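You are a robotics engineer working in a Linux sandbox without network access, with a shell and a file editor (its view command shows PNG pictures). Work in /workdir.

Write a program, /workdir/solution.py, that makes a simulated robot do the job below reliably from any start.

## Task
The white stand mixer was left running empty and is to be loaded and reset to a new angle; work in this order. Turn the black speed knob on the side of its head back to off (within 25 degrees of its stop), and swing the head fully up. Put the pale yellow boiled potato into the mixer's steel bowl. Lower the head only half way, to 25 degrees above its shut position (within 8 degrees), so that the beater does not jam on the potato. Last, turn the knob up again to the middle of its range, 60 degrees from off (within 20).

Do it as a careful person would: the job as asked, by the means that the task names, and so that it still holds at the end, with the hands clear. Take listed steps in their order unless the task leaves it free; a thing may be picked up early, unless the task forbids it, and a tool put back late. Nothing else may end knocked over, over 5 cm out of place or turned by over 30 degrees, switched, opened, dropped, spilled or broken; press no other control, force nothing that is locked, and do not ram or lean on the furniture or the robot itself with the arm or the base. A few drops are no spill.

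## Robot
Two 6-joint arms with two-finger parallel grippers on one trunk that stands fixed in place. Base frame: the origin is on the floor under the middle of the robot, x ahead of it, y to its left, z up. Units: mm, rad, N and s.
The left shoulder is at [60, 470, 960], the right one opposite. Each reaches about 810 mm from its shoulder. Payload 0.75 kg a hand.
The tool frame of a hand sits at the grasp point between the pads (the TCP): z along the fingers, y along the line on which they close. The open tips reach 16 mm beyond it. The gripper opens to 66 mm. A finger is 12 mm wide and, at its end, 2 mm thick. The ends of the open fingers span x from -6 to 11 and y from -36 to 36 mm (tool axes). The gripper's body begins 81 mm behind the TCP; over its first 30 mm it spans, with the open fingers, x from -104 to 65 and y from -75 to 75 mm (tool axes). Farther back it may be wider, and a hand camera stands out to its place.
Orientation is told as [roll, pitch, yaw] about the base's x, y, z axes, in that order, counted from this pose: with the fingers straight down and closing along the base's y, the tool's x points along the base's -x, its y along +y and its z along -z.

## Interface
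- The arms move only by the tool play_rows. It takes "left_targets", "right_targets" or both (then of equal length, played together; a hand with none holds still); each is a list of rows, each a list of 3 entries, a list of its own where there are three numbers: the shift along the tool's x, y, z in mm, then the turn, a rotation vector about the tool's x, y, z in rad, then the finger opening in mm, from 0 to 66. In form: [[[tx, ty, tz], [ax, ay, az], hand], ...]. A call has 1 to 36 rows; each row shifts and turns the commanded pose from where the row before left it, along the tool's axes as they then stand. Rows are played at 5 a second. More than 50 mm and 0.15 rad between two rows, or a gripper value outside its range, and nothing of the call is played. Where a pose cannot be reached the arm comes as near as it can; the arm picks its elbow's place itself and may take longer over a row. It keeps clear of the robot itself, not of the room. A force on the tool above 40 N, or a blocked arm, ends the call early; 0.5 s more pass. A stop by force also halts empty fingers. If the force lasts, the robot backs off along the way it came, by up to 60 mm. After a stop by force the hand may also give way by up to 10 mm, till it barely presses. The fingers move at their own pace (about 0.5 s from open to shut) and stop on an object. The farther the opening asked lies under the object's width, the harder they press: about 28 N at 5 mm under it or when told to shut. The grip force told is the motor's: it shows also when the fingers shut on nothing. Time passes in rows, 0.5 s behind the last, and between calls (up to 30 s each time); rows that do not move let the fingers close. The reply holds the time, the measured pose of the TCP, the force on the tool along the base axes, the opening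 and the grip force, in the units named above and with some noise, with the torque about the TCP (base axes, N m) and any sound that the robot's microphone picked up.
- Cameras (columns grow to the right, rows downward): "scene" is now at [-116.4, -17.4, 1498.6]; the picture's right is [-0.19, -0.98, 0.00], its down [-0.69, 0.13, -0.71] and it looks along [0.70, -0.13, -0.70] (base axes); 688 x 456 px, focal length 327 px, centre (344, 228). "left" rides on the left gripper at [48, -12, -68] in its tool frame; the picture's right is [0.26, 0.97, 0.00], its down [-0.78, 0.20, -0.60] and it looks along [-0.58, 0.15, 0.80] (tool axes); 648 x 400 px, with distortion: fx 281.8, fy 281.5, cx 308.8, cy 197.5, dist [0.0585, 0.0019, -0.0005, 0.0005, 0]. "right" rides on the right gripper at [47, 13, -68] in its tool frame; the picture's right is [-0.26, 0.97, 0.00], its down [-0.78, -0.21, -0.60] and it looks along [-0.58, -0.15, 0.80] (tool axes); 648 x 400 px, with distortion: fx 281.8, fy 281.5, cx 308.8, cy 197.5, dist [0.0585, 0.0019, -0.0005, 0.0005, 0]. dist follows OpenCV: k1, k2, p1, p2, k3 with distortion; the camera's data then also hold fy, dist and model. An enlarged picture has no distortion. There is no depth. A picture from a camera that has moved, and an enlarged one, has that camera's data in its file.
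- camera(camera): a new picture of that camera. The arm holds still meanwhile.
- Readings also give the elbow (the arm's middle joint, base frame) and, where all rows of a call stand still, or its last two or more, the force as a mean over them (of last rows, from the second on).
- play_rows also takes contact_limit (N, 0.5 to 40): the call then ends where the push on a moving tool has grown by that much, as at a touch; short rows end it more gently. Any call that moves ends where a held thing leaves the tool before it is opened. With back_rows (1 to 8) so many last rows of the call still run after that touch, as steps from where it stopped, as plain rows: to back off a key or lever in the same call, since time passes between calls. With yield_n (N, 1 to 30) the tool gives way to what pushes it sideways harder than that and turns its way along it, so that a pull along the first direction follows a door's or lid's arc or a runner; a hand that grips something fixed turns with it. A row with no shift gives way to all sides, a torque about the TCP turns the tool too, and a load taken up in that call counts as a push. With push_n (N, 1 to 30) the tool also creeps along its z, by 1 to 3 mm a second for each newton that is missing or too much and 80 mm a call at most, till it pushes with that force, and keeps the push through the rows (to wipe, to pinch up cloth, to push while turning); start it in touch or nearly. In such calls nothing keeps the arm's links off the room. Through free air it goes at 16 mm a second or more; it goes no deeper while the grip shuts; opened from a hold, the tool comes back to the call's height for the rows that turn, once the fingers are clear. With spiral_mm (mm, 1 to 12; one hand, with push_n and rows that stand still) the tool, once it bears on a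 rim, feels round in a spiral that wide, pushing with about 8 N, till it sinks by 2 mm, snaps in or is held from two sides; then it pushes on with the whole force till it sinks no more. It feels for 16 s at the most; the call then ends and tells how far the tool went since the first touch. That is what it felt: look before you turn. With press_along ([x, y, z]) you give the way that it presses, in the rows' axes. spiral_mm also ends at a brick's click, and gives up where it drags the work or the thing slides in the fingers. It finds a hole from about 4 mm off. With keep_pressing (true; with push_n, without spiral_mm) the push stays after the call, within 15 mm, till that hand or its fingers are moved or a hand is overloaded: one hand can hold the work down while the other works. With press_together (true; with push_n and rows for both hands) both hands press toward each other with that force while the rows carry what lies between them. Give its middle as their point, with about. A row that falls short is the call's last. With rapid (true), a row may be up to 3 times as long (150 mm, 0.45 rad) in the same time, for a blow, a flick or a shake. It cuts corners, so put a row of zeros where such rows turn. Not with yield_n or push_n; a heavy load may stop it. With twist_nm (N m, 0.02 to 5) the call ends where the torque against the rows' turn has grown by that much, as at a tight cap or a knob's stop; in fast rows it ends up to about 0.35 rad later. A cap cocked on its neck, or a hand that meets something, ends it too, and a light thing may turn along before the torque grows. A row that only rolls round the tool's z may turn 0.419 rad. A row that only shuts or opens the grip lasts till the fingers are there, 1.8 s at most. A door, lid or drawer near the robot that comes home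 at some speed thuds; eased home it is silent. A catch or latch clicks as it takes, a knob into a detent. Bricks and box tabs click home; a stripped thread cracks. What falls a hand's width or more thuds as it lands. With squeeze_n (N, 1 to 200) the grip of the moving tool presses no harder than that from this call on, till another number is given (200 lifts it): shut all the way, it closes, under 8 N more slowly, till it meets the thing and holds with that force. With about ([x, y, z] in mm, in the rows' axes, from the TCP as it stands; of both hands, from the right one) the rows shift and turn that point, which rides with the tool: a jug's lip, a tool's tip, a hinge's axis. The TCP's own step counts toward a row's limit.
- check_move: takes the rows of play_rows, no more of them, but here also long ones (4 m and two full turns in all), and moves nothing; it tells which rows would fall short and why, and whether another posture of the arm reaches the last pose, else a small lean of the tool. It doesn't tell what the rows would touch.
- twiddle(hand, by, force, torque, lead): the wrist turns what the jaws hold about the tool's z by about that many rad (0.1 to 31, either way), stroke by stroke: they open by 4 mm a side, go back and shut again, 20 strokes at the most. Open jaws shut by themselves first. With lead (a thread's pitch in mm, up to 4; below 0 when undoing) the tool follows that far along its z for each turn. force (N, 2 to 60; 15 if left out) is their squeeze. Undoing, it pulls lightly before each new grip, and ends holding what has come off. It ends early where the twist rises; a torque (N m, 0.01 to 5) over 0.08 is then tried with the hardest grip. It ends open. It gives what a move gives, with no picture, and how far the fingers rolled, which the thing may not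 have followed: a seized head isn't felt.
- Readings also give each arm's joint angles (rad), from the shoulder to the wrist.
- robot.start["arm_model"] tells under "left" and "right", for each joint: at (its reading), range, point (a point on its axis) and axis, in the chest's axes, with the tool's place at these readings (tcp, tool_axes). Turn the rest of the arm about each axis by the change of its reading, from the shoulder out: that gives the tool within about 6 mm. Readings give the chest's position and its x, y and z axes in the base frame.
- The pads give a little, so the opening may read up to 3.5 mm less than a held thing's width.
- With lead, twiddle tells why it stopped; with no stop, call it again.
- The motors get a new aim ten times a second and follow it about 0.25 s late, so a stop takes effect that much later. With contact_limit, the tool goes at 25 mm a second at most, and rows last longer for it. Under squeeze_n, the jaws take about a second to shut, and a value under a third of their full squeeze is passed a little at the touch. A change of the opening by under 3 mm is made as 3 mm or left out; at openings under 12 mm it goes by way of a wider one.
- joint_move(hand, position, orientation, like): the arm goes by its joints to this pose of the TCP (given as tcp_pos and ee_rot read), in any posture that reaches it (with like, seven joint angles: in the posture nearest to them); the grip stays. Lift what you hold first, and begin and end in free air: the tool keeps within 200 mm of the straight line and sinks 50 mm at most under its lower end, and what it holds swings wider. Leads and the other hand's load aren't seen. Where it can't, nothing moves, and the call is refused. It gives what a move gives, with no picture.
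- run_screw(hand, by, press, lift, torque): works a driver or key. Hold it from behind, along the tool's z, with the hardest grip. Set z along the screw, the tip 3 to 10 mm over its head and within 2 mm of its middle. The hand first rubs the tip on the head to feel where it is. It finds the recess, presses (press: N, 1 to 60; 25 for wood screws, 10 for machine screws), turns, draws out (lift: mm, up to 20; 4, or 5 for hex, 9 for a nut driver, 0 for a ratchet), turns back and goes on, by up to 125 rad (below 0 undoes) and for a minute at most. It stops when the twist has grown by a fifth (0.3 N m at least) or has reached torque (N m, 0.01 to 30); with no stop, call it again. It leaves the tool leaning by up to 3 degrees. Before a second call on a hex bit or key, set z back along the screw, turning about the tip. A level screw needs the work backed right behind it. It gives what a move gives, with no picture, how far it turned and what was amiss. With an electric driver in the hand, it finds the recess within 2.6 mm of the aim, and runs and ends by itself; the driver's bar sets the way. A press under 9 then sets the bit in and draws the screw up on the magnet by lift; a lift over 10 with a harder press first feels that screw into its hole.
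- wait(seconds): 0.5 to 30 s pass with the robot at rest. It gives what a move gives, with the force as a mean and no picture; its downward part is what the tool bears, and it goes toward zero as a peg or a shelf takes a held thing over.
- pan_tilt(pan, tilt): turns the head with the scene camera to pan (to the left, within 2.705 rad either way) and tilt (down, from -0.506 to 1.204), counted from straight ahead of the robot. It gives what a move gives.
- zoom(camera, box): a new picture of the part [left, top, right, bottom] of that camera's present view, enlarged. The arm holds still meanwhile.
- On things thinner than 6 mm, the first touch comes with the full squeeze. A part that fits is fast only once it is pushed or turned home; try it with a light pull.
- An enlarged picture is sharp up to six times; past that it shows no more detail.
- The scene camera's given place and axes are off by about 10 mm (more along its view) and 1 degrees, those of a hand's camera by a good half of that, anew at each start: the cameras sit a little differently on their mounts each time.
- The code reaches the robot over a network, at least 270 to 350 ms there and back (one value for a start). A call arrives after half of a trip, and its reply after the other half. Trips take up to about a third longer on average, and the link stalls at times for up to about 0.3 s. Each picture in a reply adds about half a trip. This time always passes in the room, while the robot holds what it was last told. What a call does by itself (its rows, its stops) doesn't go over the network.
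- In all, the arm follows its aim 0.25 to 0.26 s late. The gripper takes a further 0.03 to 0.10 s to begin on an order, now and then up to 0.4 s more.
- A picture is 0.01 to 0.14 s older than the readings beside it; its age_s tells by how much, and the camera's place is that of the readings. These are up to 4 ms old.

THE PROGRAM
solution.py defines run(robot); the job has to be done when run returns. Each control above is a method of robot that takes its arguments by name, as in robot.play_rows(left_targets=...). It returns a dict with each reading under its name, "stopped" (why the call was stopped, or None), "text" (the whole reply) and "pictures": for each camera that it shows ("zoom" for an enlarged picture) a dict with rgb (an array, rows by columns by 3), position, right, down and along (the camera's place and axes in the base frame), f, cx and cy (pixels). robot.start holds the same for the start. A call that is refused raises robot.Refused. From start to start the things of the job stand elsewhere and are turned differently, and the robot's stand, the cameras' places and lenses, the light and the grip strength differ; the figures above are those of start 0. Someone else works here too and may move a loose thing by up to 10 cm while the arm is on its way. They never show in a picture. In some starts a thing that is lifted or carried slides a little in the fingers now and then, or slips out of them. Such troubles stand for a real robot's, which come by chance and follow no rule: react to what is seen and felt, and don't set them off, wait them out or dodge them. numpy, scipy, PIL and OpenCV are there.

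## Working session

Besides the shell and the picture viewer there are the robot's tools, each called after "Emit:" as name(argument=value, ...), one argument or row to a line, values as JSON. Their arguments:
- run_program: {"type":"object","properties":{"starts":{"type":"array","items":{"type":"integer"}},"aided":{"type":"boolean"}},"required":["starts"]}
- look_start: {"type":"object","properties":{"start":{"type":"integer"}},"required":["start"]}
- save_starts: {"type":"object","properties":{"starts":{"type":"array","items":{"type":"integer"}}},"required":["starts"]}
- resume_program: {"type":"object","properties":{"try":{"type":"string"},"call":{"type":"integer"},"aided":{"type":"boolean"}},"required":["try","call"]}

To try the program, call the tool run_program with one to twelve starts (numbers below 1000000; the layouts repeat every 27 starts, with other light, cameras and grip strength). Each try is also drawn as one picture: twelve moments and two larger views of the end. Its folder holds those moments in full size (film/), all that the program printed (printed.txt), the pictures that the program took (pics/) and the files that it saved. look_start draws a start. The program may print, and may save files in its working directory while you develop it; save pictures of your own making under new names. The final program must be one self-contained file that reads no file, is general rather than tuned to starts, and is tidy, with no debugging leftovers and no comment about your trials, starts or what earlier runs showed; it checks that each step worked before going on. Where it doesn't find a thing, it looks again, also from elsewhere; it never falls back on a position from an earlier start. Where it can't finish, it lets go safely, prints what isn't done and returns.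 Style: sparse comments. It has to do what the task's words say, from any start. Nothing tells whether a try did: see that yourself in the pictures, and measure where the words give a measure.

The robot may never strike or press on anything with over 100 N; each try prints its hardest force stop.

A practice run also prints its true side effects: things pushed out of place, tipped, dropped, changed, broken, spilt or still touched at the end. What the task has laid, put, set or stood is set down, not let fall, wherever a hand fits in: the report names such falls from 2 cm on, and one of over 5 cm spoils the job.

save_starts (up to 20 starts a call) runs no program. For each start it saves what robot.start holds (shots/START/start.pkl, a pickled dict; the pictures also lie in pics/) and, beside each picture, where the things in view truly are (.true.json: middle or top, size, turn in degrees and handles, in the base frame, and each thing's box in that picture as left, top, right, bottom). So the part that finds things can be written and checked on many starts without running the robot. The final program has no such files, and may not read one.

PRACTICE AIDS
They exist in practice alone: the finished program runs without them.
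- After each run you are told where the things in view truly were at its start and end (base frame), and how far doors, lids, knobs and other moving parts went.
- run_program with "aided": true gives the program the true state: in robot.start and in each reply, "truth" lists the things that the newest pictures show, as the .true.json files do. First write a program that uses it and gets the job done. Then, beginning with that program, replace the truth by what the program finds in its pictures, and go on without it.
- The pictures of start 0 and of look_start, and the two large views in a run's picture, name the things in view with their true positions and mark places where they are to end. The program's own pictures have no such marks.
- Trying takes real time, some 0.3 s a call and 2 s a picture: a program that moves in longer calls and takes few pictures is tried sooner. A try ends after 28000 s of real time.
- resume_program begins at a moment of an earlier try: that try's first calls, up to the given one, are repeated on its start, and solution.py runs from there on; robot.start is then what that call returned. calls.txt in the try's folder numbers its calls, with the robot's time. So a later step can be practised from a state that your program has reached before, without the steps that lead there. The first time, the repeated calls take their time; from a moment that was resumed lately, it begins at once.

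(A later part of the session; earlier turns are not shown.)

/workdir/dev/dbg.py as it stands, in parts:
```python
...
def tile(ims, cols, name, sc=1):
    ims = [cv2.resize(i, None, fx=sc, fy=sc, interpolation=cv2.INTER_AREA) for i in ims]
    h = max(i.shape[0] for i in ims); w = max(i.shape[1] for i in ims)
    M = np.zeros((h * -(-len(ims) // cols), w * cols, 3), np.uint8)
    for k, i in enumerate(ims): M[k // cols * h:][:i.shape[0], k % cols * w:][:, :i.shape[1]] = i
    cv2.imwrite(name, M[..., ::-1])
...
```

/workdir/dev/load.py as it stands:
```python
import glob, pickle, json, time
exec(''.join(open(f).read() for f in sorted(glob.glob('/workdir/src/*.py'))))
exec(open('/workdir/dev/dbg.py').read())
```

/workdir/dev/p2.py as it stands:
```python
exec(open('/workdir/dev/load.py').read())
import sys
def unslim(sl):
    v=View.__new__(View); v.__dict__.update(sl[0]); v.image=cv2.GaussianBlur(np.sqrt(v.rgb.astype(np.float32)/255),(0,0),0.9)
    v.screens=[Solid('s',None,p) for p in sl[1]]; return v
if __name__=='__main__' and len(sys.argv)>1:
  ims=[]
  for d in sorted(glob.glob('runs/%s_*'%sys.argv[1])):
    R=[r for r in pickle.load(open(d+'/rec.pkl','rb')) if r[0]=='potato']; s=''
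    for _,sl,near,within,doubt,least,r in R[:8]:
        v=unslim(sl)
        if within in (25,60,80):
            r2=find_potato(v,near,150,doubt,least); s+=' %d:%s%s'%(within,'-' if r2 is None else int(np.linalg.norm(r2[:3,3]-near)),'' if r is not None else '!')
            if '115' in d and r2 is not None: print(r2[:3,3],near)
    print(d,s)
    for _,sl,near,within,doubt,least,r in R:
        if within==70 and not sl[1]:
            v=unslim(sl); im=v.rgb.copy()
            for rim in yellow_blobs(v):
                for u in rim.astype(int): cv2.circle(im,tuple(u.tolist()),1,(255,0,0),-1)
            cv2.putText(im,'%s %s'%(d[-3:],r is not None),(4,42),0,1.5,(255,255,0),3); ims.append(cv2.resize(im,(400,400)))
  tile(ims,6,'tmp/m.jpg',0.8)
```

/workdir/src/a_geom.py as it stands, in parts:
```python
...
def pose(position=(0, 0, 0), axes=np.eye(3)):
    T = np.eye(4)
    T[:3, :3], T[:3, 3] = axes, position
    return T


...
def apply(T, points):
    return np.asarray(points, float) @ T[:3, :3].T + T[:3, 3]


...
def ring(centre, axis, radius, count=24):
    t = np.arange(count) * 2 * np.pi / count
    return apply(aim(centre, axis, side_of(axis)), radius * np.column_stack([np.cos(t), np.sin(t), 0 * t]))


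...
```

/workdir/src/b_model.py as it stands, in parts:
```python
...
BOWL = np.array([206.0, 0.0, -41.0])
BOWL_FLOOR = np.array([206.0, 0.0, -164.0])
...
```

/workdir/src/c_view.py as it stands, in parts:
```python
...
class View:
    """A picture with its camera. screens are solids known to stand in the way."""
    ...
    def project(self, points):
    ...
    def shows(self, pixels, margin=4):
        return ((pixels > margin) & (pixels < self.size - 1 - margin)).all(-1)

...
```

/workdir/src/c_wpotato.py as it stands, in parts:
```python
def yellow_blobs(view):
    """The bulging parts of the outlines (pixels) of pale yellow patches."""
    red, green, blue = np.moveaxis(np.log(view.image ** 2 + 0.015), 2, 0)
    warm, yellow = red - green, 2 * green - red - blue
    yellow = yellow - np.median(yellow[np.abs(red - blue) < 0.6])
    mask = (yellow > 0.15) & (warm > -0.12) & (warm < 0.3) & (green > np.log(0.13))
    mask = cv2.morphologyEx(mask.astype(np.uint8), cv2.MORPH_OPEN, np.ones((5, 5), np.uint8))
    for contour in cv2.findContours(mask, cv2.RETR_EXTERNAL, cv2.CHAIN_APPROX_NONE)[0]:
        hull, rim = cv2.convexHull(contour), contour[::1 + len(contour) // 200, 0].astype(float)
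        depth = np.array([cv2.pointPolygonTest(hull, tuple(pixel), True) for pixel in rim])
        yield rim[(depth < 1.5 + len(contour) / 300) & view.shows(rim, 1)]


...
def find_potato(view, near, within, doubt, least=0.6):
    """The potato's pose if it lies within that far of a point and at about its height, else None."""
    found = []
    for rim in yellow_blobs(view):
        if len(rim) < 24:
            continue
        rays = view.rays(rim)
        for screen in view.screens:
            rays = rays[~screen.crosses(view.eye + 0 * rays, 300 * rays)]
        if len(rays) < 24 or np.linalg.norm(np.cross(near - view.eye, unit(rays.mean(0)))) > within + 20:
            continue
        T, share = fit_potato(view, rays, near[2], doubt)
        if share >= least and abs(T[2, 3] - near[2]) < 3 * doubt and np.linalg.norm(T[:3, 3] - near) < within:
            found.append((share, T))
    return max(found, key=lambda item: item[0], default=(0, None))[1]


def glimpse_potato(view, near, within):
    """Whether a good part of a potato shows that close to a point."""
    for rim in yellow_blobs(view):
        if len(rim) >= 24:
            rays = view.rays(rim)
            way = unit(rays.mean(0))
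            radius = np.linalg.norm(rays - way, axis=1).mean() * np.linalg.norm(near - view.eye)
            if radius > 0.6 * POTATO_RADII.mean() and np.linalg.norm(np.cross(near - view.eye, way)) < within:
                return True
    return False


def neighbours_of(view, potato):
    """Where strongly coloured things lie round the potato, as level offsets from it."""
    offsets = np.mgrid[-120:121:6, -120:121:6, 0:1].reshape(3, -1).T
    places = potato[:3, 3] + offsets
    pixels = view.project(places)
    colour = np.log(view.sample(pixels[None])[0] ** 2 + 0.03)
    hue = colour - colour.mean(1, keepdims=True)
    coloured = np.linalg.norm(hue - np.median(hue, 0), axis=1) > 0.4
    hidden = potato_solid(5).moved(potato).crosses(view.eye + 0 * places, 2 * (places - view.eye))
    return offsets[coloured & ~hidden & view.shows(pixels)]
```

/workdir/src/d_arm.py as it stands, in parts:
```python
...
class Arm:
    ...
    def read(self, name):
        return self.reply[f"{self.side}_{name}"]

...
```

View /workdir/tmp/m.jpg

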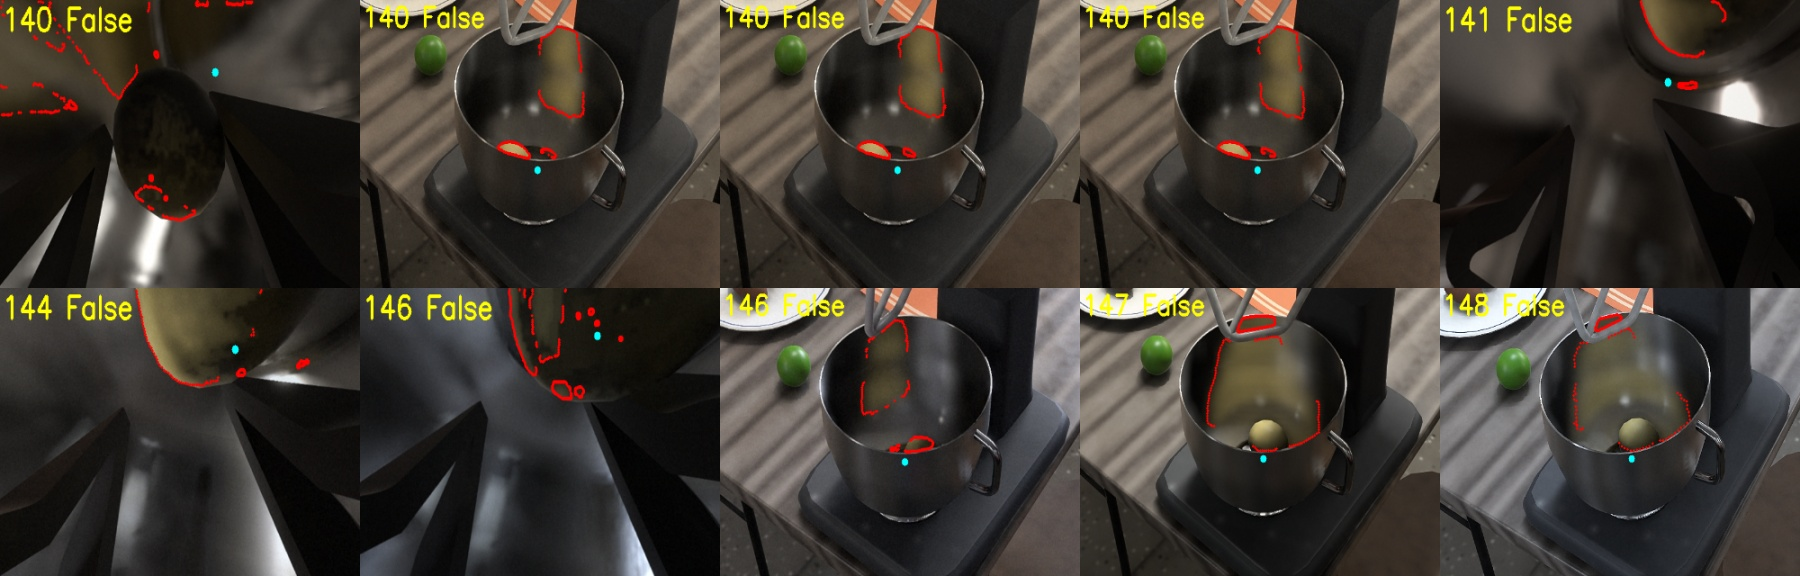

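```bash
cd /workdir && python3 - <<'E'
p='src/c_wpotato.py'; s=open(p).read()
a=s.index('def glimpse_potato'); b=s.index('def neighbours_of')
s=s[:a]+'''def yellow_in_bowl(view, mixer):
    """The share of the bowl's opening in which the potato or its reflection shows."""
    opening = np.zeros(view.rgb.shape[:2], np.uint8)
    cv2.fillConvexPoly(opening, view.project(apply(mixer, ring(BOWL, Z, 88))).astype(np.int32), 1)
    return (yellow_mask(view) & opening).sum() / max(opening.sum(), 1)


'''+s[b:]
s=s.replace('''def yellow_blobs(view):
    """The bulging parts of the outlines (pixels) of pale yellow patches."""
''','''def yellow_mask(view):
''')
s=s.replace('''    mask = cv2.morphologyEx(mask.astype(np.uint8), cv2.MORPH_OPEN, np.ones((5, 5), np.uint8))
    for contour in cv2.findContours(mask,''','''    return cv2.morphologyEx(mask.astype(np.uint8), cv2.MORPH_OPEN, np.ones((5, 5), np.uint8))


def yellow_blobs(view):
    """The bulging parts of the outlines (pixels) of pale yellow patches."""
    for contour in cv2.findContours(yellow_mask(view),''')
s=s.replace("300 * rays","2000 * rays")
open(p,'w').write(s)
E
cat > dev/p5.py <<'E'
import sys; A=sys.argv[1:]; sys.argv=sys.argv[:1]
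exec(open('/workdir/dev/p2.py').read())
ims=[]
for d in sorted(glob.glob('runs/02[45]_*')):
    R=pickle.load(open(d+'/rec.pkl','rb'))
    near=[r[2] for r in R if r[0]=='glimpse' or r[0]=='potato' and r[3]==70]
    if not near: continue
    M=pose(near[-1]-BOWL_FLOOR); res=[]
    for f in sorted(glob.glob(d+'/pics/*zoom*.png'))[:4]:
        j=json.load(open(f[:-4]+'.json')); j['rgb']=cv2.imread(f)[...,::-1]; v=View(j)
        res.append('%.3f(%.1f)'%(yellow_in_bowl(v,M),v.shows(v.project(apply(M,ring(BOWL,Z,88)))).mean()))
    print(d[5:],*res)
    P=[r for r in R if r[0]=='potato' and r[1][1] and r[-1] is not None][0]; v=unslim(P[1]); im=v.rgb.copy()
    for u in v.project(P[-1][:3,3]+neighbours_of(v,P[-1])).astype(int): cv2.circle(im,tuple(u.tolist()),2,(255,0,255),-1)
    ims.append(im)
tile(ims,6,'tmp/m.jpg',0.45)
E
python3 dev/p5.py
```

```text
024_start114 0.000(1.0) 0.292(1.0) 0.185(1.0) 0.115(1.0)
024_start116 0.000(1.0) 0.000(1.0) 0.310(1.0) 0.307(1.0)
024_start117 0.000(1.0) 0.358(1.0) 0.248(1.0) 0.178(1.0)
024_start119 0.000(1.0) 0.000(1.0) 0.281(1.0) 0.160(1.0)
024_start120 0.000(1.0) 0.410(1.0) 0.304(1.0) 0.279(1.0)
024_start121 0.000(1.0) 0.527(1.0) 0.355(1.0) 0.377(1.0)
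024_start122 0.000(1.0) 0.000(1.0) 0.350(1.0) 0.260(1.0)
024_start123 0.000(0.9) 0.000(0.9) 0.000(1.0) 0.386(1.0)
024_start124 0.000(0.9) 0.298(1.0) 0.237(1.0) 0.245(1.0)
024_start126 0.000(1.0) 0.292(1.0) 0.281(1.0) 0.245(1.0)
024_start129 0.000(1.0) 0.338(1.0) 0.186(1.0) 0.248(1.0)
025_start115 0.000(1.0) 0.572(1.0) 0.412(1.0) 0.345(1.0)
025_start123 0.000(0.9) 0.000(0.9) 0.391(1.0) 0.326(1.0)
025_start124 0.000(1.0) 0.322(1.0) 0.277(1.0) 0.253(1.0)
025_start140 0.000(1.0) 0.000(1.0) 0.218(1.0) 0.220(1.0)
025_start141 0.000(1.0) 0.284(1.0) 0.110(1.0) 0.160(1.0)
025_start142 0.000(1.0) 0.402(1.0) 0.263(1.0) 0.272(1.0)
025_start143 0.000(1.0) 0.340(1.0) 0.226(1.0) 0.204(1.0)
025_start144 0.000(1.0) 0.361(1.0) 0.180(1.0) 0.266(1.0)
025_start145 0.000(1.0) 0.500(1.0) 0.178(1.0) 0.161(1.0)
025_start146 0.000(1.0) 0.210(1.0) 0.212(1.0) 0.030(1.0)
025_start147 0.000(1.0) 0.577(1.0) 0.378(1.0) 0.373(1.0)
025_start148 0.000(1.0) 0.438(1.0) 0.293(1.0) 0.271(1.0)
```

View /workdir/tmp/m.jpg

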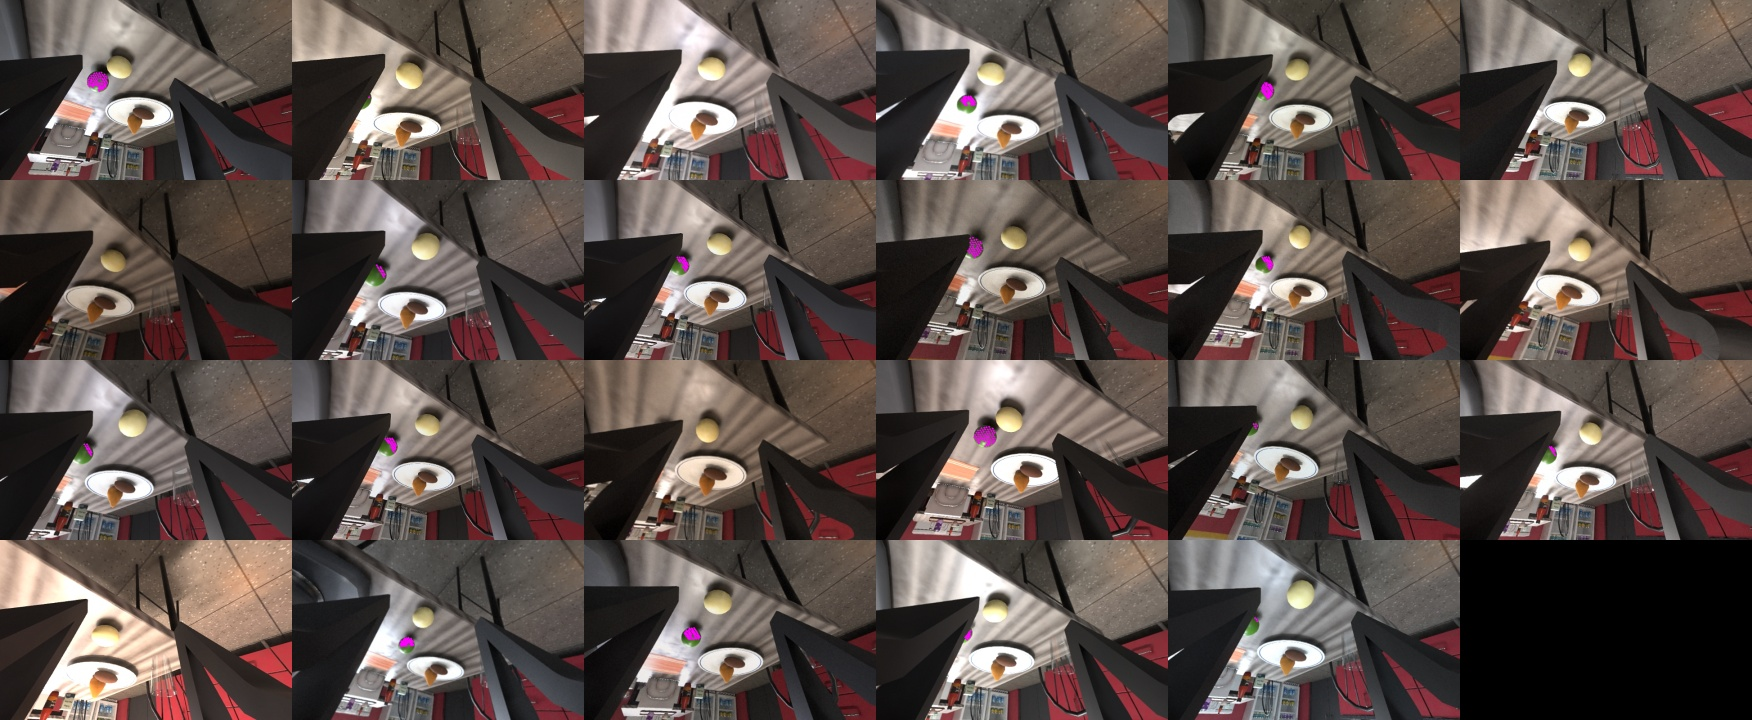

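```bash
cd /workdir && wc -l src/*.py && cat src/e_job.py
```

```text
  145 src/a_geom.py
   75 src/b_model.py
  203 src/c_view.py
   73 src/c_wpotato.py
  181 src/d_arm.py
  344 src/e_job.py
 1021 total
# ---------------------------------------------------------------- grips

def knob_grip(setting, back=0):
    return knob_frame(setting) @ aim((0, 90 + back, 0), -Y, -Z)


def handle_grip(side, back=0):
    offset, way, camera_side = {"left": ((0, -8, 0), (-0.91, 0.42, 0), -Y),
                                "right": ((-2, 22, 0), (-0.47, -0.88, 0), X)}[side]
    return pose(HANDLE + offset) @ lifted(-10 * DEG) @ aim((0, 0, 0), way, camera_side) @ shift(z=-back)


def holding(x, y, z, bearing, tilt, roll):
    """A hand with the potato at x, y, z. Its wrist lies toward bearing and tilt from straight above (degrees)."""
    return (shift(x, y, z) @ turn(bearing * DEG * Z) @ turn(tilt * DEG * Y) @ turn(roll * DEG * Z)
            @ turn(np.pi * X) @ pose(-HOLD))


MEETING = {"left": holding(400, 100, 20, -50, 30, 0), "right": holding(400, 100, 20, 130, 90, 90)}
# The hand only fits between the rim and the raised beater when it comes in flat and then screws itself down.
INTO_BOWL = [holding(*row) for row in (
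    (150, 180, 60, 110, 65, 20), (145, 90, 40, 110, 75, 25), (168, 11, 9, 109, 79, 31), (180, -30, 14, 113, 80, 32),
    (194, -40, -3, 113, 84, 34), (204, -44, -27, 117, 79, 48), (211, -45, -53, 121, 70, 56),
    (216, -50, -78, 122, 59, 60), (222, -51, -105, 120, 49, 63), (215, -46, -131, 120, 41, 52),
    (211, -36, -152, 119, 35, 36))]
HAND_CORNERS = np.vstack([box((-20, 20), (-76, 76), (-75, -100)), box((-25, 32), (-52, 52), (-48,)),
                          box((0,), (-36, 36), (16,)), box((-104, 65), (0,), (-85, -125))])
BESIDE_KNOB = knob_grip(30 * DEG, 130)
WRIST_BENT_UP = {"left": (0.3, 0, 0, 2.4, -1, -1.2, -1), "right": (0.2, 0.1, 0, 2.2, -0.7, -0.9, 1.2)}
STRONG_REACH = 600  # farther out than this, a shoulder can't lift the head from shut


# ---------------------------------------------------------------- the job

class Job:
    def __init__(self, robot):
        self.robot = robot
        self.left, self.right = Arm(robot, "left"), Arm(robot, "right")
        self.mixer, self.head_angle = None, 0.0
        self.picked_at, self.leeway = None, 30

    def scene_views(self):
        """The head camera's present view, then views in other directions."""
        for direction in (None, (0, 0.7), (-0.5, 0.7), (0.5, 0.7), (-0.1, 0.45)):
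            if direction:
                self.robot.pan_tilt(pan=direction[0], tilt=direction[1])
            yield View(self.robot.camera(camera="scene")["pictures"]["scene"])

    def find_mixer(self):
        for view in self.scene_views():
            found, support = search_mixer(view)
            if support > 0.72:
                self.mixer = upright(found)
                return
        raise Trouble("the mixer is not in sight")

    def get_ready(self):
        arm = self.right
        arm.rest, arm.rest_joints = self.mixer @ BESIDE_KNOB, WRIST_BENT_UP["right"]
        arm.travel(arm.rest, arm.rest_joints)

    def close_ups(self, xs, ys, zs):
        """Enlarged views of a box in the mixer's frame."""
        for view in self.scene_views():
            pixels = view.project(apply(self.mixer, box(xs, ys, zs)))
            if view.shows(pixels.mean(0), 40):
                corners = np.clip([pixels.min(0), pixels.max(0)], 0, view.size).astype(int).ravel()
                yield View(self.robot.zoom(camera="scene", box=corners.tolist())["pictures"]["zoom"])

    def measure_head(self):
        for view in self.close_ups((-110, 310), (-70, 70), (-20, 290)):
            head, support = fit_head(view, self.mixer)
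            if support > 0.6:
                self.head_angle, self.mixer = np.arcsin(head[2, 0]), upright(head)
                return
        raise Trouble("the mixer's head is not in sight")

    def sight(self, arm, solids, frame, about, station, doubt):
        """Take a hand to a station in a frame and measure that frame from there, or from beside it."""
        for aside in (0, 20, -20):
            arm.reach(frame @ station @ shift(y=aside, z=-abs(aside)), within=8, stride=25)
            view = arm.look()
            found, support = locate(view, solids, frame, about, doubt + abs(aside))
            if support > 0.5:
                return found, view
        raise Trouble("the hand's camera does not find the mixer")

    def set_knob(self, goal):
        arm, head = self.right, self.mixer @ lifted(self.head_angle)
        setting, about = KNOB_MIDDLE - goal, KNOB + 70 * Y
        try:
            head, _ = self.sight(arm, HEAD, head, about, knob_grip(setting, 100), 55)
            for _ in range(4):
                head, view = self.sight(arm, HEAD, head, about, knob_grip(setting, 40), 15)
                setting = fin_angle(view, head)[0]
                if abs(setting - goal) < 8 * DEG:
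                    return
                arm.reach(head @ knob_grip(setting), stride=8)
                if 22 < arm.grip(0, squeeze_n=200) < 37:
                    past_stop = 3 * DEG if goal == 0 else 0
                    arm.move(arm.tool @ turn((goal - past_stop - setting) * Z), twist=0.08)
                    setting = goal
                arm.grip(OPEN)
            raise Trouble("the knob does not follow")
        finally:
            arm.grip(OPEN, rows=1)
            arm.withdraw(70)

    def raise_head(self):
        """The head is heaviest when shut. Only the right hand reaches the top, but the left one may be nearer."""
        handle = apply(self.mixer, HANDLE)
        left, right = (np.hypot(*(handle - arm.shoulder)[:2]) for arm in (self.left, self.right))
        if self.head_angle < 15 * DEG and right < max(left, STRONG_REACH):
            self.move_head(self.right, HEAD_UP)
        if self.head_angle < 15 * DEG:
            self.move_head(self.left, 32 * DEG, within=9 * DEG)
        self.set_head(HEAD_UP, 2.5 * DEG)

    def set_head(self, goal, tolerance):
        for _ in range(3):
            if abs(min(self.head_angle, HEAD_UP) - goal) < tolerance:
                return
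            self.move_head(self.right, goal)
        raise Trouble(f"the head stands at {self.head_angle / DEG:.0f} degrees")

    def move_head(self, arm, goal, within=0.7 * DEG):
        head = self.mixer @ lifted(self.head_angle)
        via = self.mixer @ lifted(10 * DEG) @ handle_grip(arm.side, 130)  # keeps the wrist from passing through straight
        try:
            arm.travel(via, WRIST_BENT_UP[arm.side])
            head, _ = self.sight(arm, HEAD, head, HANDLE, handle_grip(arm.side, 130), 55)
            head, _ = self.sight(arm, HEAD, head, HANDLE, handle_grip(arm.side, 55), 15)
            arm.grip(50, rows=1)
            arm.reach(head @ handle_grip(arm.side), stride=8)
            if not 6 < arm.grip(0, squeeze_n=200) < 16:
                raise Trouble("the hand missed the handle")
            self.swing(arm, apply(head, HANDLE), goal, within)
        finally:
            arm.grip(50)
            arm.move(arm.tool @ shift(z=-50), stride=12)
            arm.opening = OPEN
            arm.withdraw(70, via)
            self.measure_head()

    def swing(self, arm, handle, goal, within):
        """Carry the held handle round the hinge. The soft arm lags behind its orders by the load that it bears."""
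        head = self.mixer @ lifted(self.head_angle)  # the wrist's angles are too unsure to give the arc's plane
        head = pose(handle - apply(head, HANDLE)) @ head

        def bearing():
            x, _, z = apply(inverse(head), arm.tool[:3, 3])
            return np.arctan2(z, x)

        def advance(step):
            stride = 7 if abs(step) > 4 * DEG else 3
            return arm.move(head @ lifted(step) @ inverse(head) @ arm.tool, stride=stride, yield_n=4)

        zero, reached, lag, stalls = bearing() - self.head_angle, self.head_angle, 0.0, 0
        way = np.sign(goal - reached)
        end = goal + 6 * DEG if goal == HEAD_UP else goal
        while way * (end - reached) > within and lag < 11 * DEG:
            step = np.clip(0.45 * way * (goal - reached), 1.1 * DEG, 7 * DEG)
            if not advance(way * step):
                return
            gain = way * (bearing() - zero - reached)
            reached, lag = reached + way * gain, lag + step - gain
            stalls = stalls + 1 if way > 0 and reached > HEAD_UP - 7 * DEG and gain < 0.35 * step else 0
            if stalls and np.linalg.norm(arm.read("ft_force")) + 8 * stalls > 28:
                break
        advance(-way * np.clip(0.5 * lag, 0, 1.1 * DEG))

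    def table_views(self):
        """Views of the table from the head, then from the left hand."""
        yield from self.scene_views()
        for y in (-200, -380):
            self.left.reach(self.mixer @ holding(400, y, 30, -20, 10, 0), within=15, stride=35)
            yield self.left.look()

    def search_potato(self):
        middle = apply(self.mixer, (150, -100, TABLE_Z + POTATO_RADII[2]))
        for view in self.table_views():
            potato = find_potato(view, middle, 550, 20)
            if potato is not None and BASE.moved(self.mixer).distance(potato[:3, 3]) > 0:
                return potato, neighbours_of(view, potato)
        raise Trouble("the potato is not in sight")

    def choose_grasp(self, potato, neighbours):
        """Bearing, tilt and roll of a grasp that the arm has room for, clear of other things, across the narrow way."""
        arm, place = self.left, potato[:3, 3]
        toward = arm.bearing_from(place)

        def merit(grasp):
            grip = holding(*place, *grasp)
            room = arm.room_along([grip @ shift(30, 0, -100), grip, shift(z=70) @ grip])
            corners = apply(inverse(self.mixer) @ grip, HAND_CORNERS)
            clear = min(solid.distance(corners).min() for solid in STAND + [BASE])
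            others = apply(inverse(grip), place + np.vstack([neighbours, neighbours + 12 * Z]))
            free = min(finger.distance(others).min(initial=15) for finger in finger_solids(OPEN))
            width = np.linalg.norm(grip[:3, 1] @ potato[:3, :3] * POTATO_RADII)
            return (2 * min(room, 0.35) + min(clear, 35) / 50 + free / 20 - 0.06 * width
                    - abs(grasp[0] - toward) / 400 - abs(grasp[1] - 30) / 200)

        return max(((toward + off, tilt, 0) for off in range(-60, 61, 15) for tilt in (20, 30, 40, 50)), key=merit)

    def spot_potato(self, arm, potato, doubt=0):
        seen = find_potato(arm.look(), potato[:3, 3], self.leeway + doubt, 30, least=0.45)
        if seen is None:
            self.leeway = min(self.leeway + 25, 80)  # it has been moved, or the arm is further off in this posture
            raise Trouble("the potato is not where it was")
        return seen

    def close_on_potato(self, arm, potato, grip_at):
        """Approach the potato, looking again at each stop, and take it gently."""
        back = 95
        for count in range(7):
            arm.reach(grip_at(potato) @ shift(0.3 * (back - 45), 0, -back), within=4)
            potato = self.spot_potato(arm, potato)
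            aside = abs(apply(inverse(arm.tool), potato[:3, 3])[1])
            if back == 45 and aside < 3 + count:
                break
            back = 45 if aside < 15 else 95
        else:
            raise Trouble("the hand does not line up with the potato")
        arm.reach(grip_at(potato), stride=8)
        arm.grip(0, rows=9, squeeze_n=POTATO_SQUEEZE)
        if not arm.holds_potato():
            raise Trouble("the hand missed the potato")

    def pick_potato(self):
        arm = self.left
        try:
            potato, neighbours = self.search_potato()
            overview = holding(*potato[:3, 3], arm.bearing_from(potato[:3, 3]), 15, 0) @ shift(100, 0, -170)
            arm.reach(overview, within=15, stride=35)
            potato = self.spot_potato(arm, potato, 25)
            grasp = self.choose_grasp(potato, neighbours)
            self.close_on_potato(arm, potato, lambda seen: holding(*seen[:3, 3], *grasp))
            self.picked_at = arm.tool
            arm.move(shift(z=70) @ arm.tool, stride=10)
            arm.move(*self.way_to_meeting()[1:], stride=20, twist=0.08)
            if not arm.holds_potato():
                raise Trouble("the potato slipped out")
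        finally:
            if not arm.holds_potato():
                arm.grip(OPEN)
                arm.withdraw(80)

    def way_to_meeting(self):
        """From above where the potato lay, round the front of the beater."""
        y = apply(inverse(self.mixer), self.picked_at[:3, 3])[1]
        return [shift(z=70) @ self.picked_at, self.mixer @ holding(400, y / 2, -60, -35, 25, 0), self.mixer @ MEETING["left"]]

    def hand_over(self, giver, taker):
        grip = self.mixer @ MEETING[taker.side]
        try:
            giver.reach(self.mixer @ MEETING[giver.side], within=15)
            taker.reach(grip @ shift(50, 0, -150), within=10, stride=30)
            potato = self.spot_potato(taker, pose(apply(giver.tool, HOLD)), 50)
            self.close_on_potato(taker, potato, lambda seen: pose(seen[:3, 3], grip[:3, :3]) @ pose(-HOLD))
        finally:
            for arm in (giver,) if taker.holds_potato() else (taker,):
                arm.grip(OPEN)
                arm.withdraw(100)

    def put_in_bowl(self):
        """True if the hand's camera saw the potato lie there."""
        arm, parts, mixer, way_out = self.right, mixer_parts(HEAD_UP), self.mixer, []
        try:
            mixer, _ = self.sight(arm, parts, mixer, BOWL, INTO_BOWL[0], 55)
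            for last, station in zip(INTO_BOWL, INTO_BOWL[1:]):
                if not arm.holds_potato():
                    break
                way_out.insert(0, last)
                arm.reach(mixer @ station, within=4, stride=8, twist=0.05)
                if station[2, 3] > BOWL[2] - 30:
                    mixer = track(arm.look(), parts, mixer, arm.tool[:3, 3])
            arm.grip(max(arm.read("finger_gap") + 13, 54), rows=5)
            return glimpse_potato(arm.look(), apply(mixer, BOWL_FLOOR), 60)
        finally:
            for station in way_out:
                arm.move(mixer @ station, stride=8, twist=0.05)
            arm.withdraw(40)

    def potato_in_bowl(self):
        view = next(self.close_ups((106, 306), (-100, 100), (-177, -41)), None)
        return view is not None and glimpse_potato(view, apply(self.mixer, BOWL_FLOOR), 60)

    def load_potato(self):
        for arm in (self.left, self.right):
            if arm.opening != OPEN and not arm.holds_potato():
                arm.grip(OPEN)
                arm.withdraw(50)
        if not self.right.holds_potato():
            if not self.left.holds_potato():
                if self.picked_at is not None and self.potato_in_bowl():
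                    return
                self.pick_potato()
            self.hand_over(self.left, self.right)
        seen = self.put_in_bowl()
        self.right.grip(OPEN, rows=1)
        if not (self.potato_in_bowl() or seen):
            raise Trouble("the potato is not seen in the bowl")

    def put_potato_back(self):
        if self.right.holds_potato():
            self.hand_over(self.right, self.left)
        if self.left.holds_potato():
            self.left.move(*self.way_to_meeting()[::-1], stride=20, twist=0.08)
            self.left.move(shift(z=3) @ self.picked_at, stride=8)
            self.left.grip(OPEN)
            self.left.withdraw(80)

    def check_head(self):
        self.measure_head()
        if abs(self.head_angle - HEAD_HALF) > 7 * DEG:
            raise Trouble(f"the head stands at {self.head_angle / DEG:.0f} degrees")


def attempt(robot, name, step, tries):
    for _ in range(tries):
        try:
            step()
            return True
        except (Trouble, robot.Refused) as trouble:
            print(f"Trying to {name}: {trouble}")
    return False


def run(robot):
    job = Job(robot)
    steps = [("find the mixer", job.find_mixer, 2),
             ("bring the right hand up", job.get_ready, 2),
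             ("turn the knob off", lambda: job.set_knob(0), 3),
             ("swing the head up", job.raise_head, 3),
             ("put the potato into the bowl", job.load_potato, 6),
             ("lower the head half way", lambda: job.set_head(HEAD_HALF, 4 * DEG), 3),
             ("turn the knob to its middle", lambda: job.set_knob(KNOB_MIDDLE), 3),
             ("see that the head has stayed", job.check_head, 2)]
    for i, step in enumerate(steps):
        if not attempt(robot, *step):
            attempt(robot, "put the potato back", job.put_potato_back, 3)
            print("Not done:", ", ".join(name for name, _, _ in steps[i:]))
            return
    print("Done.")
```

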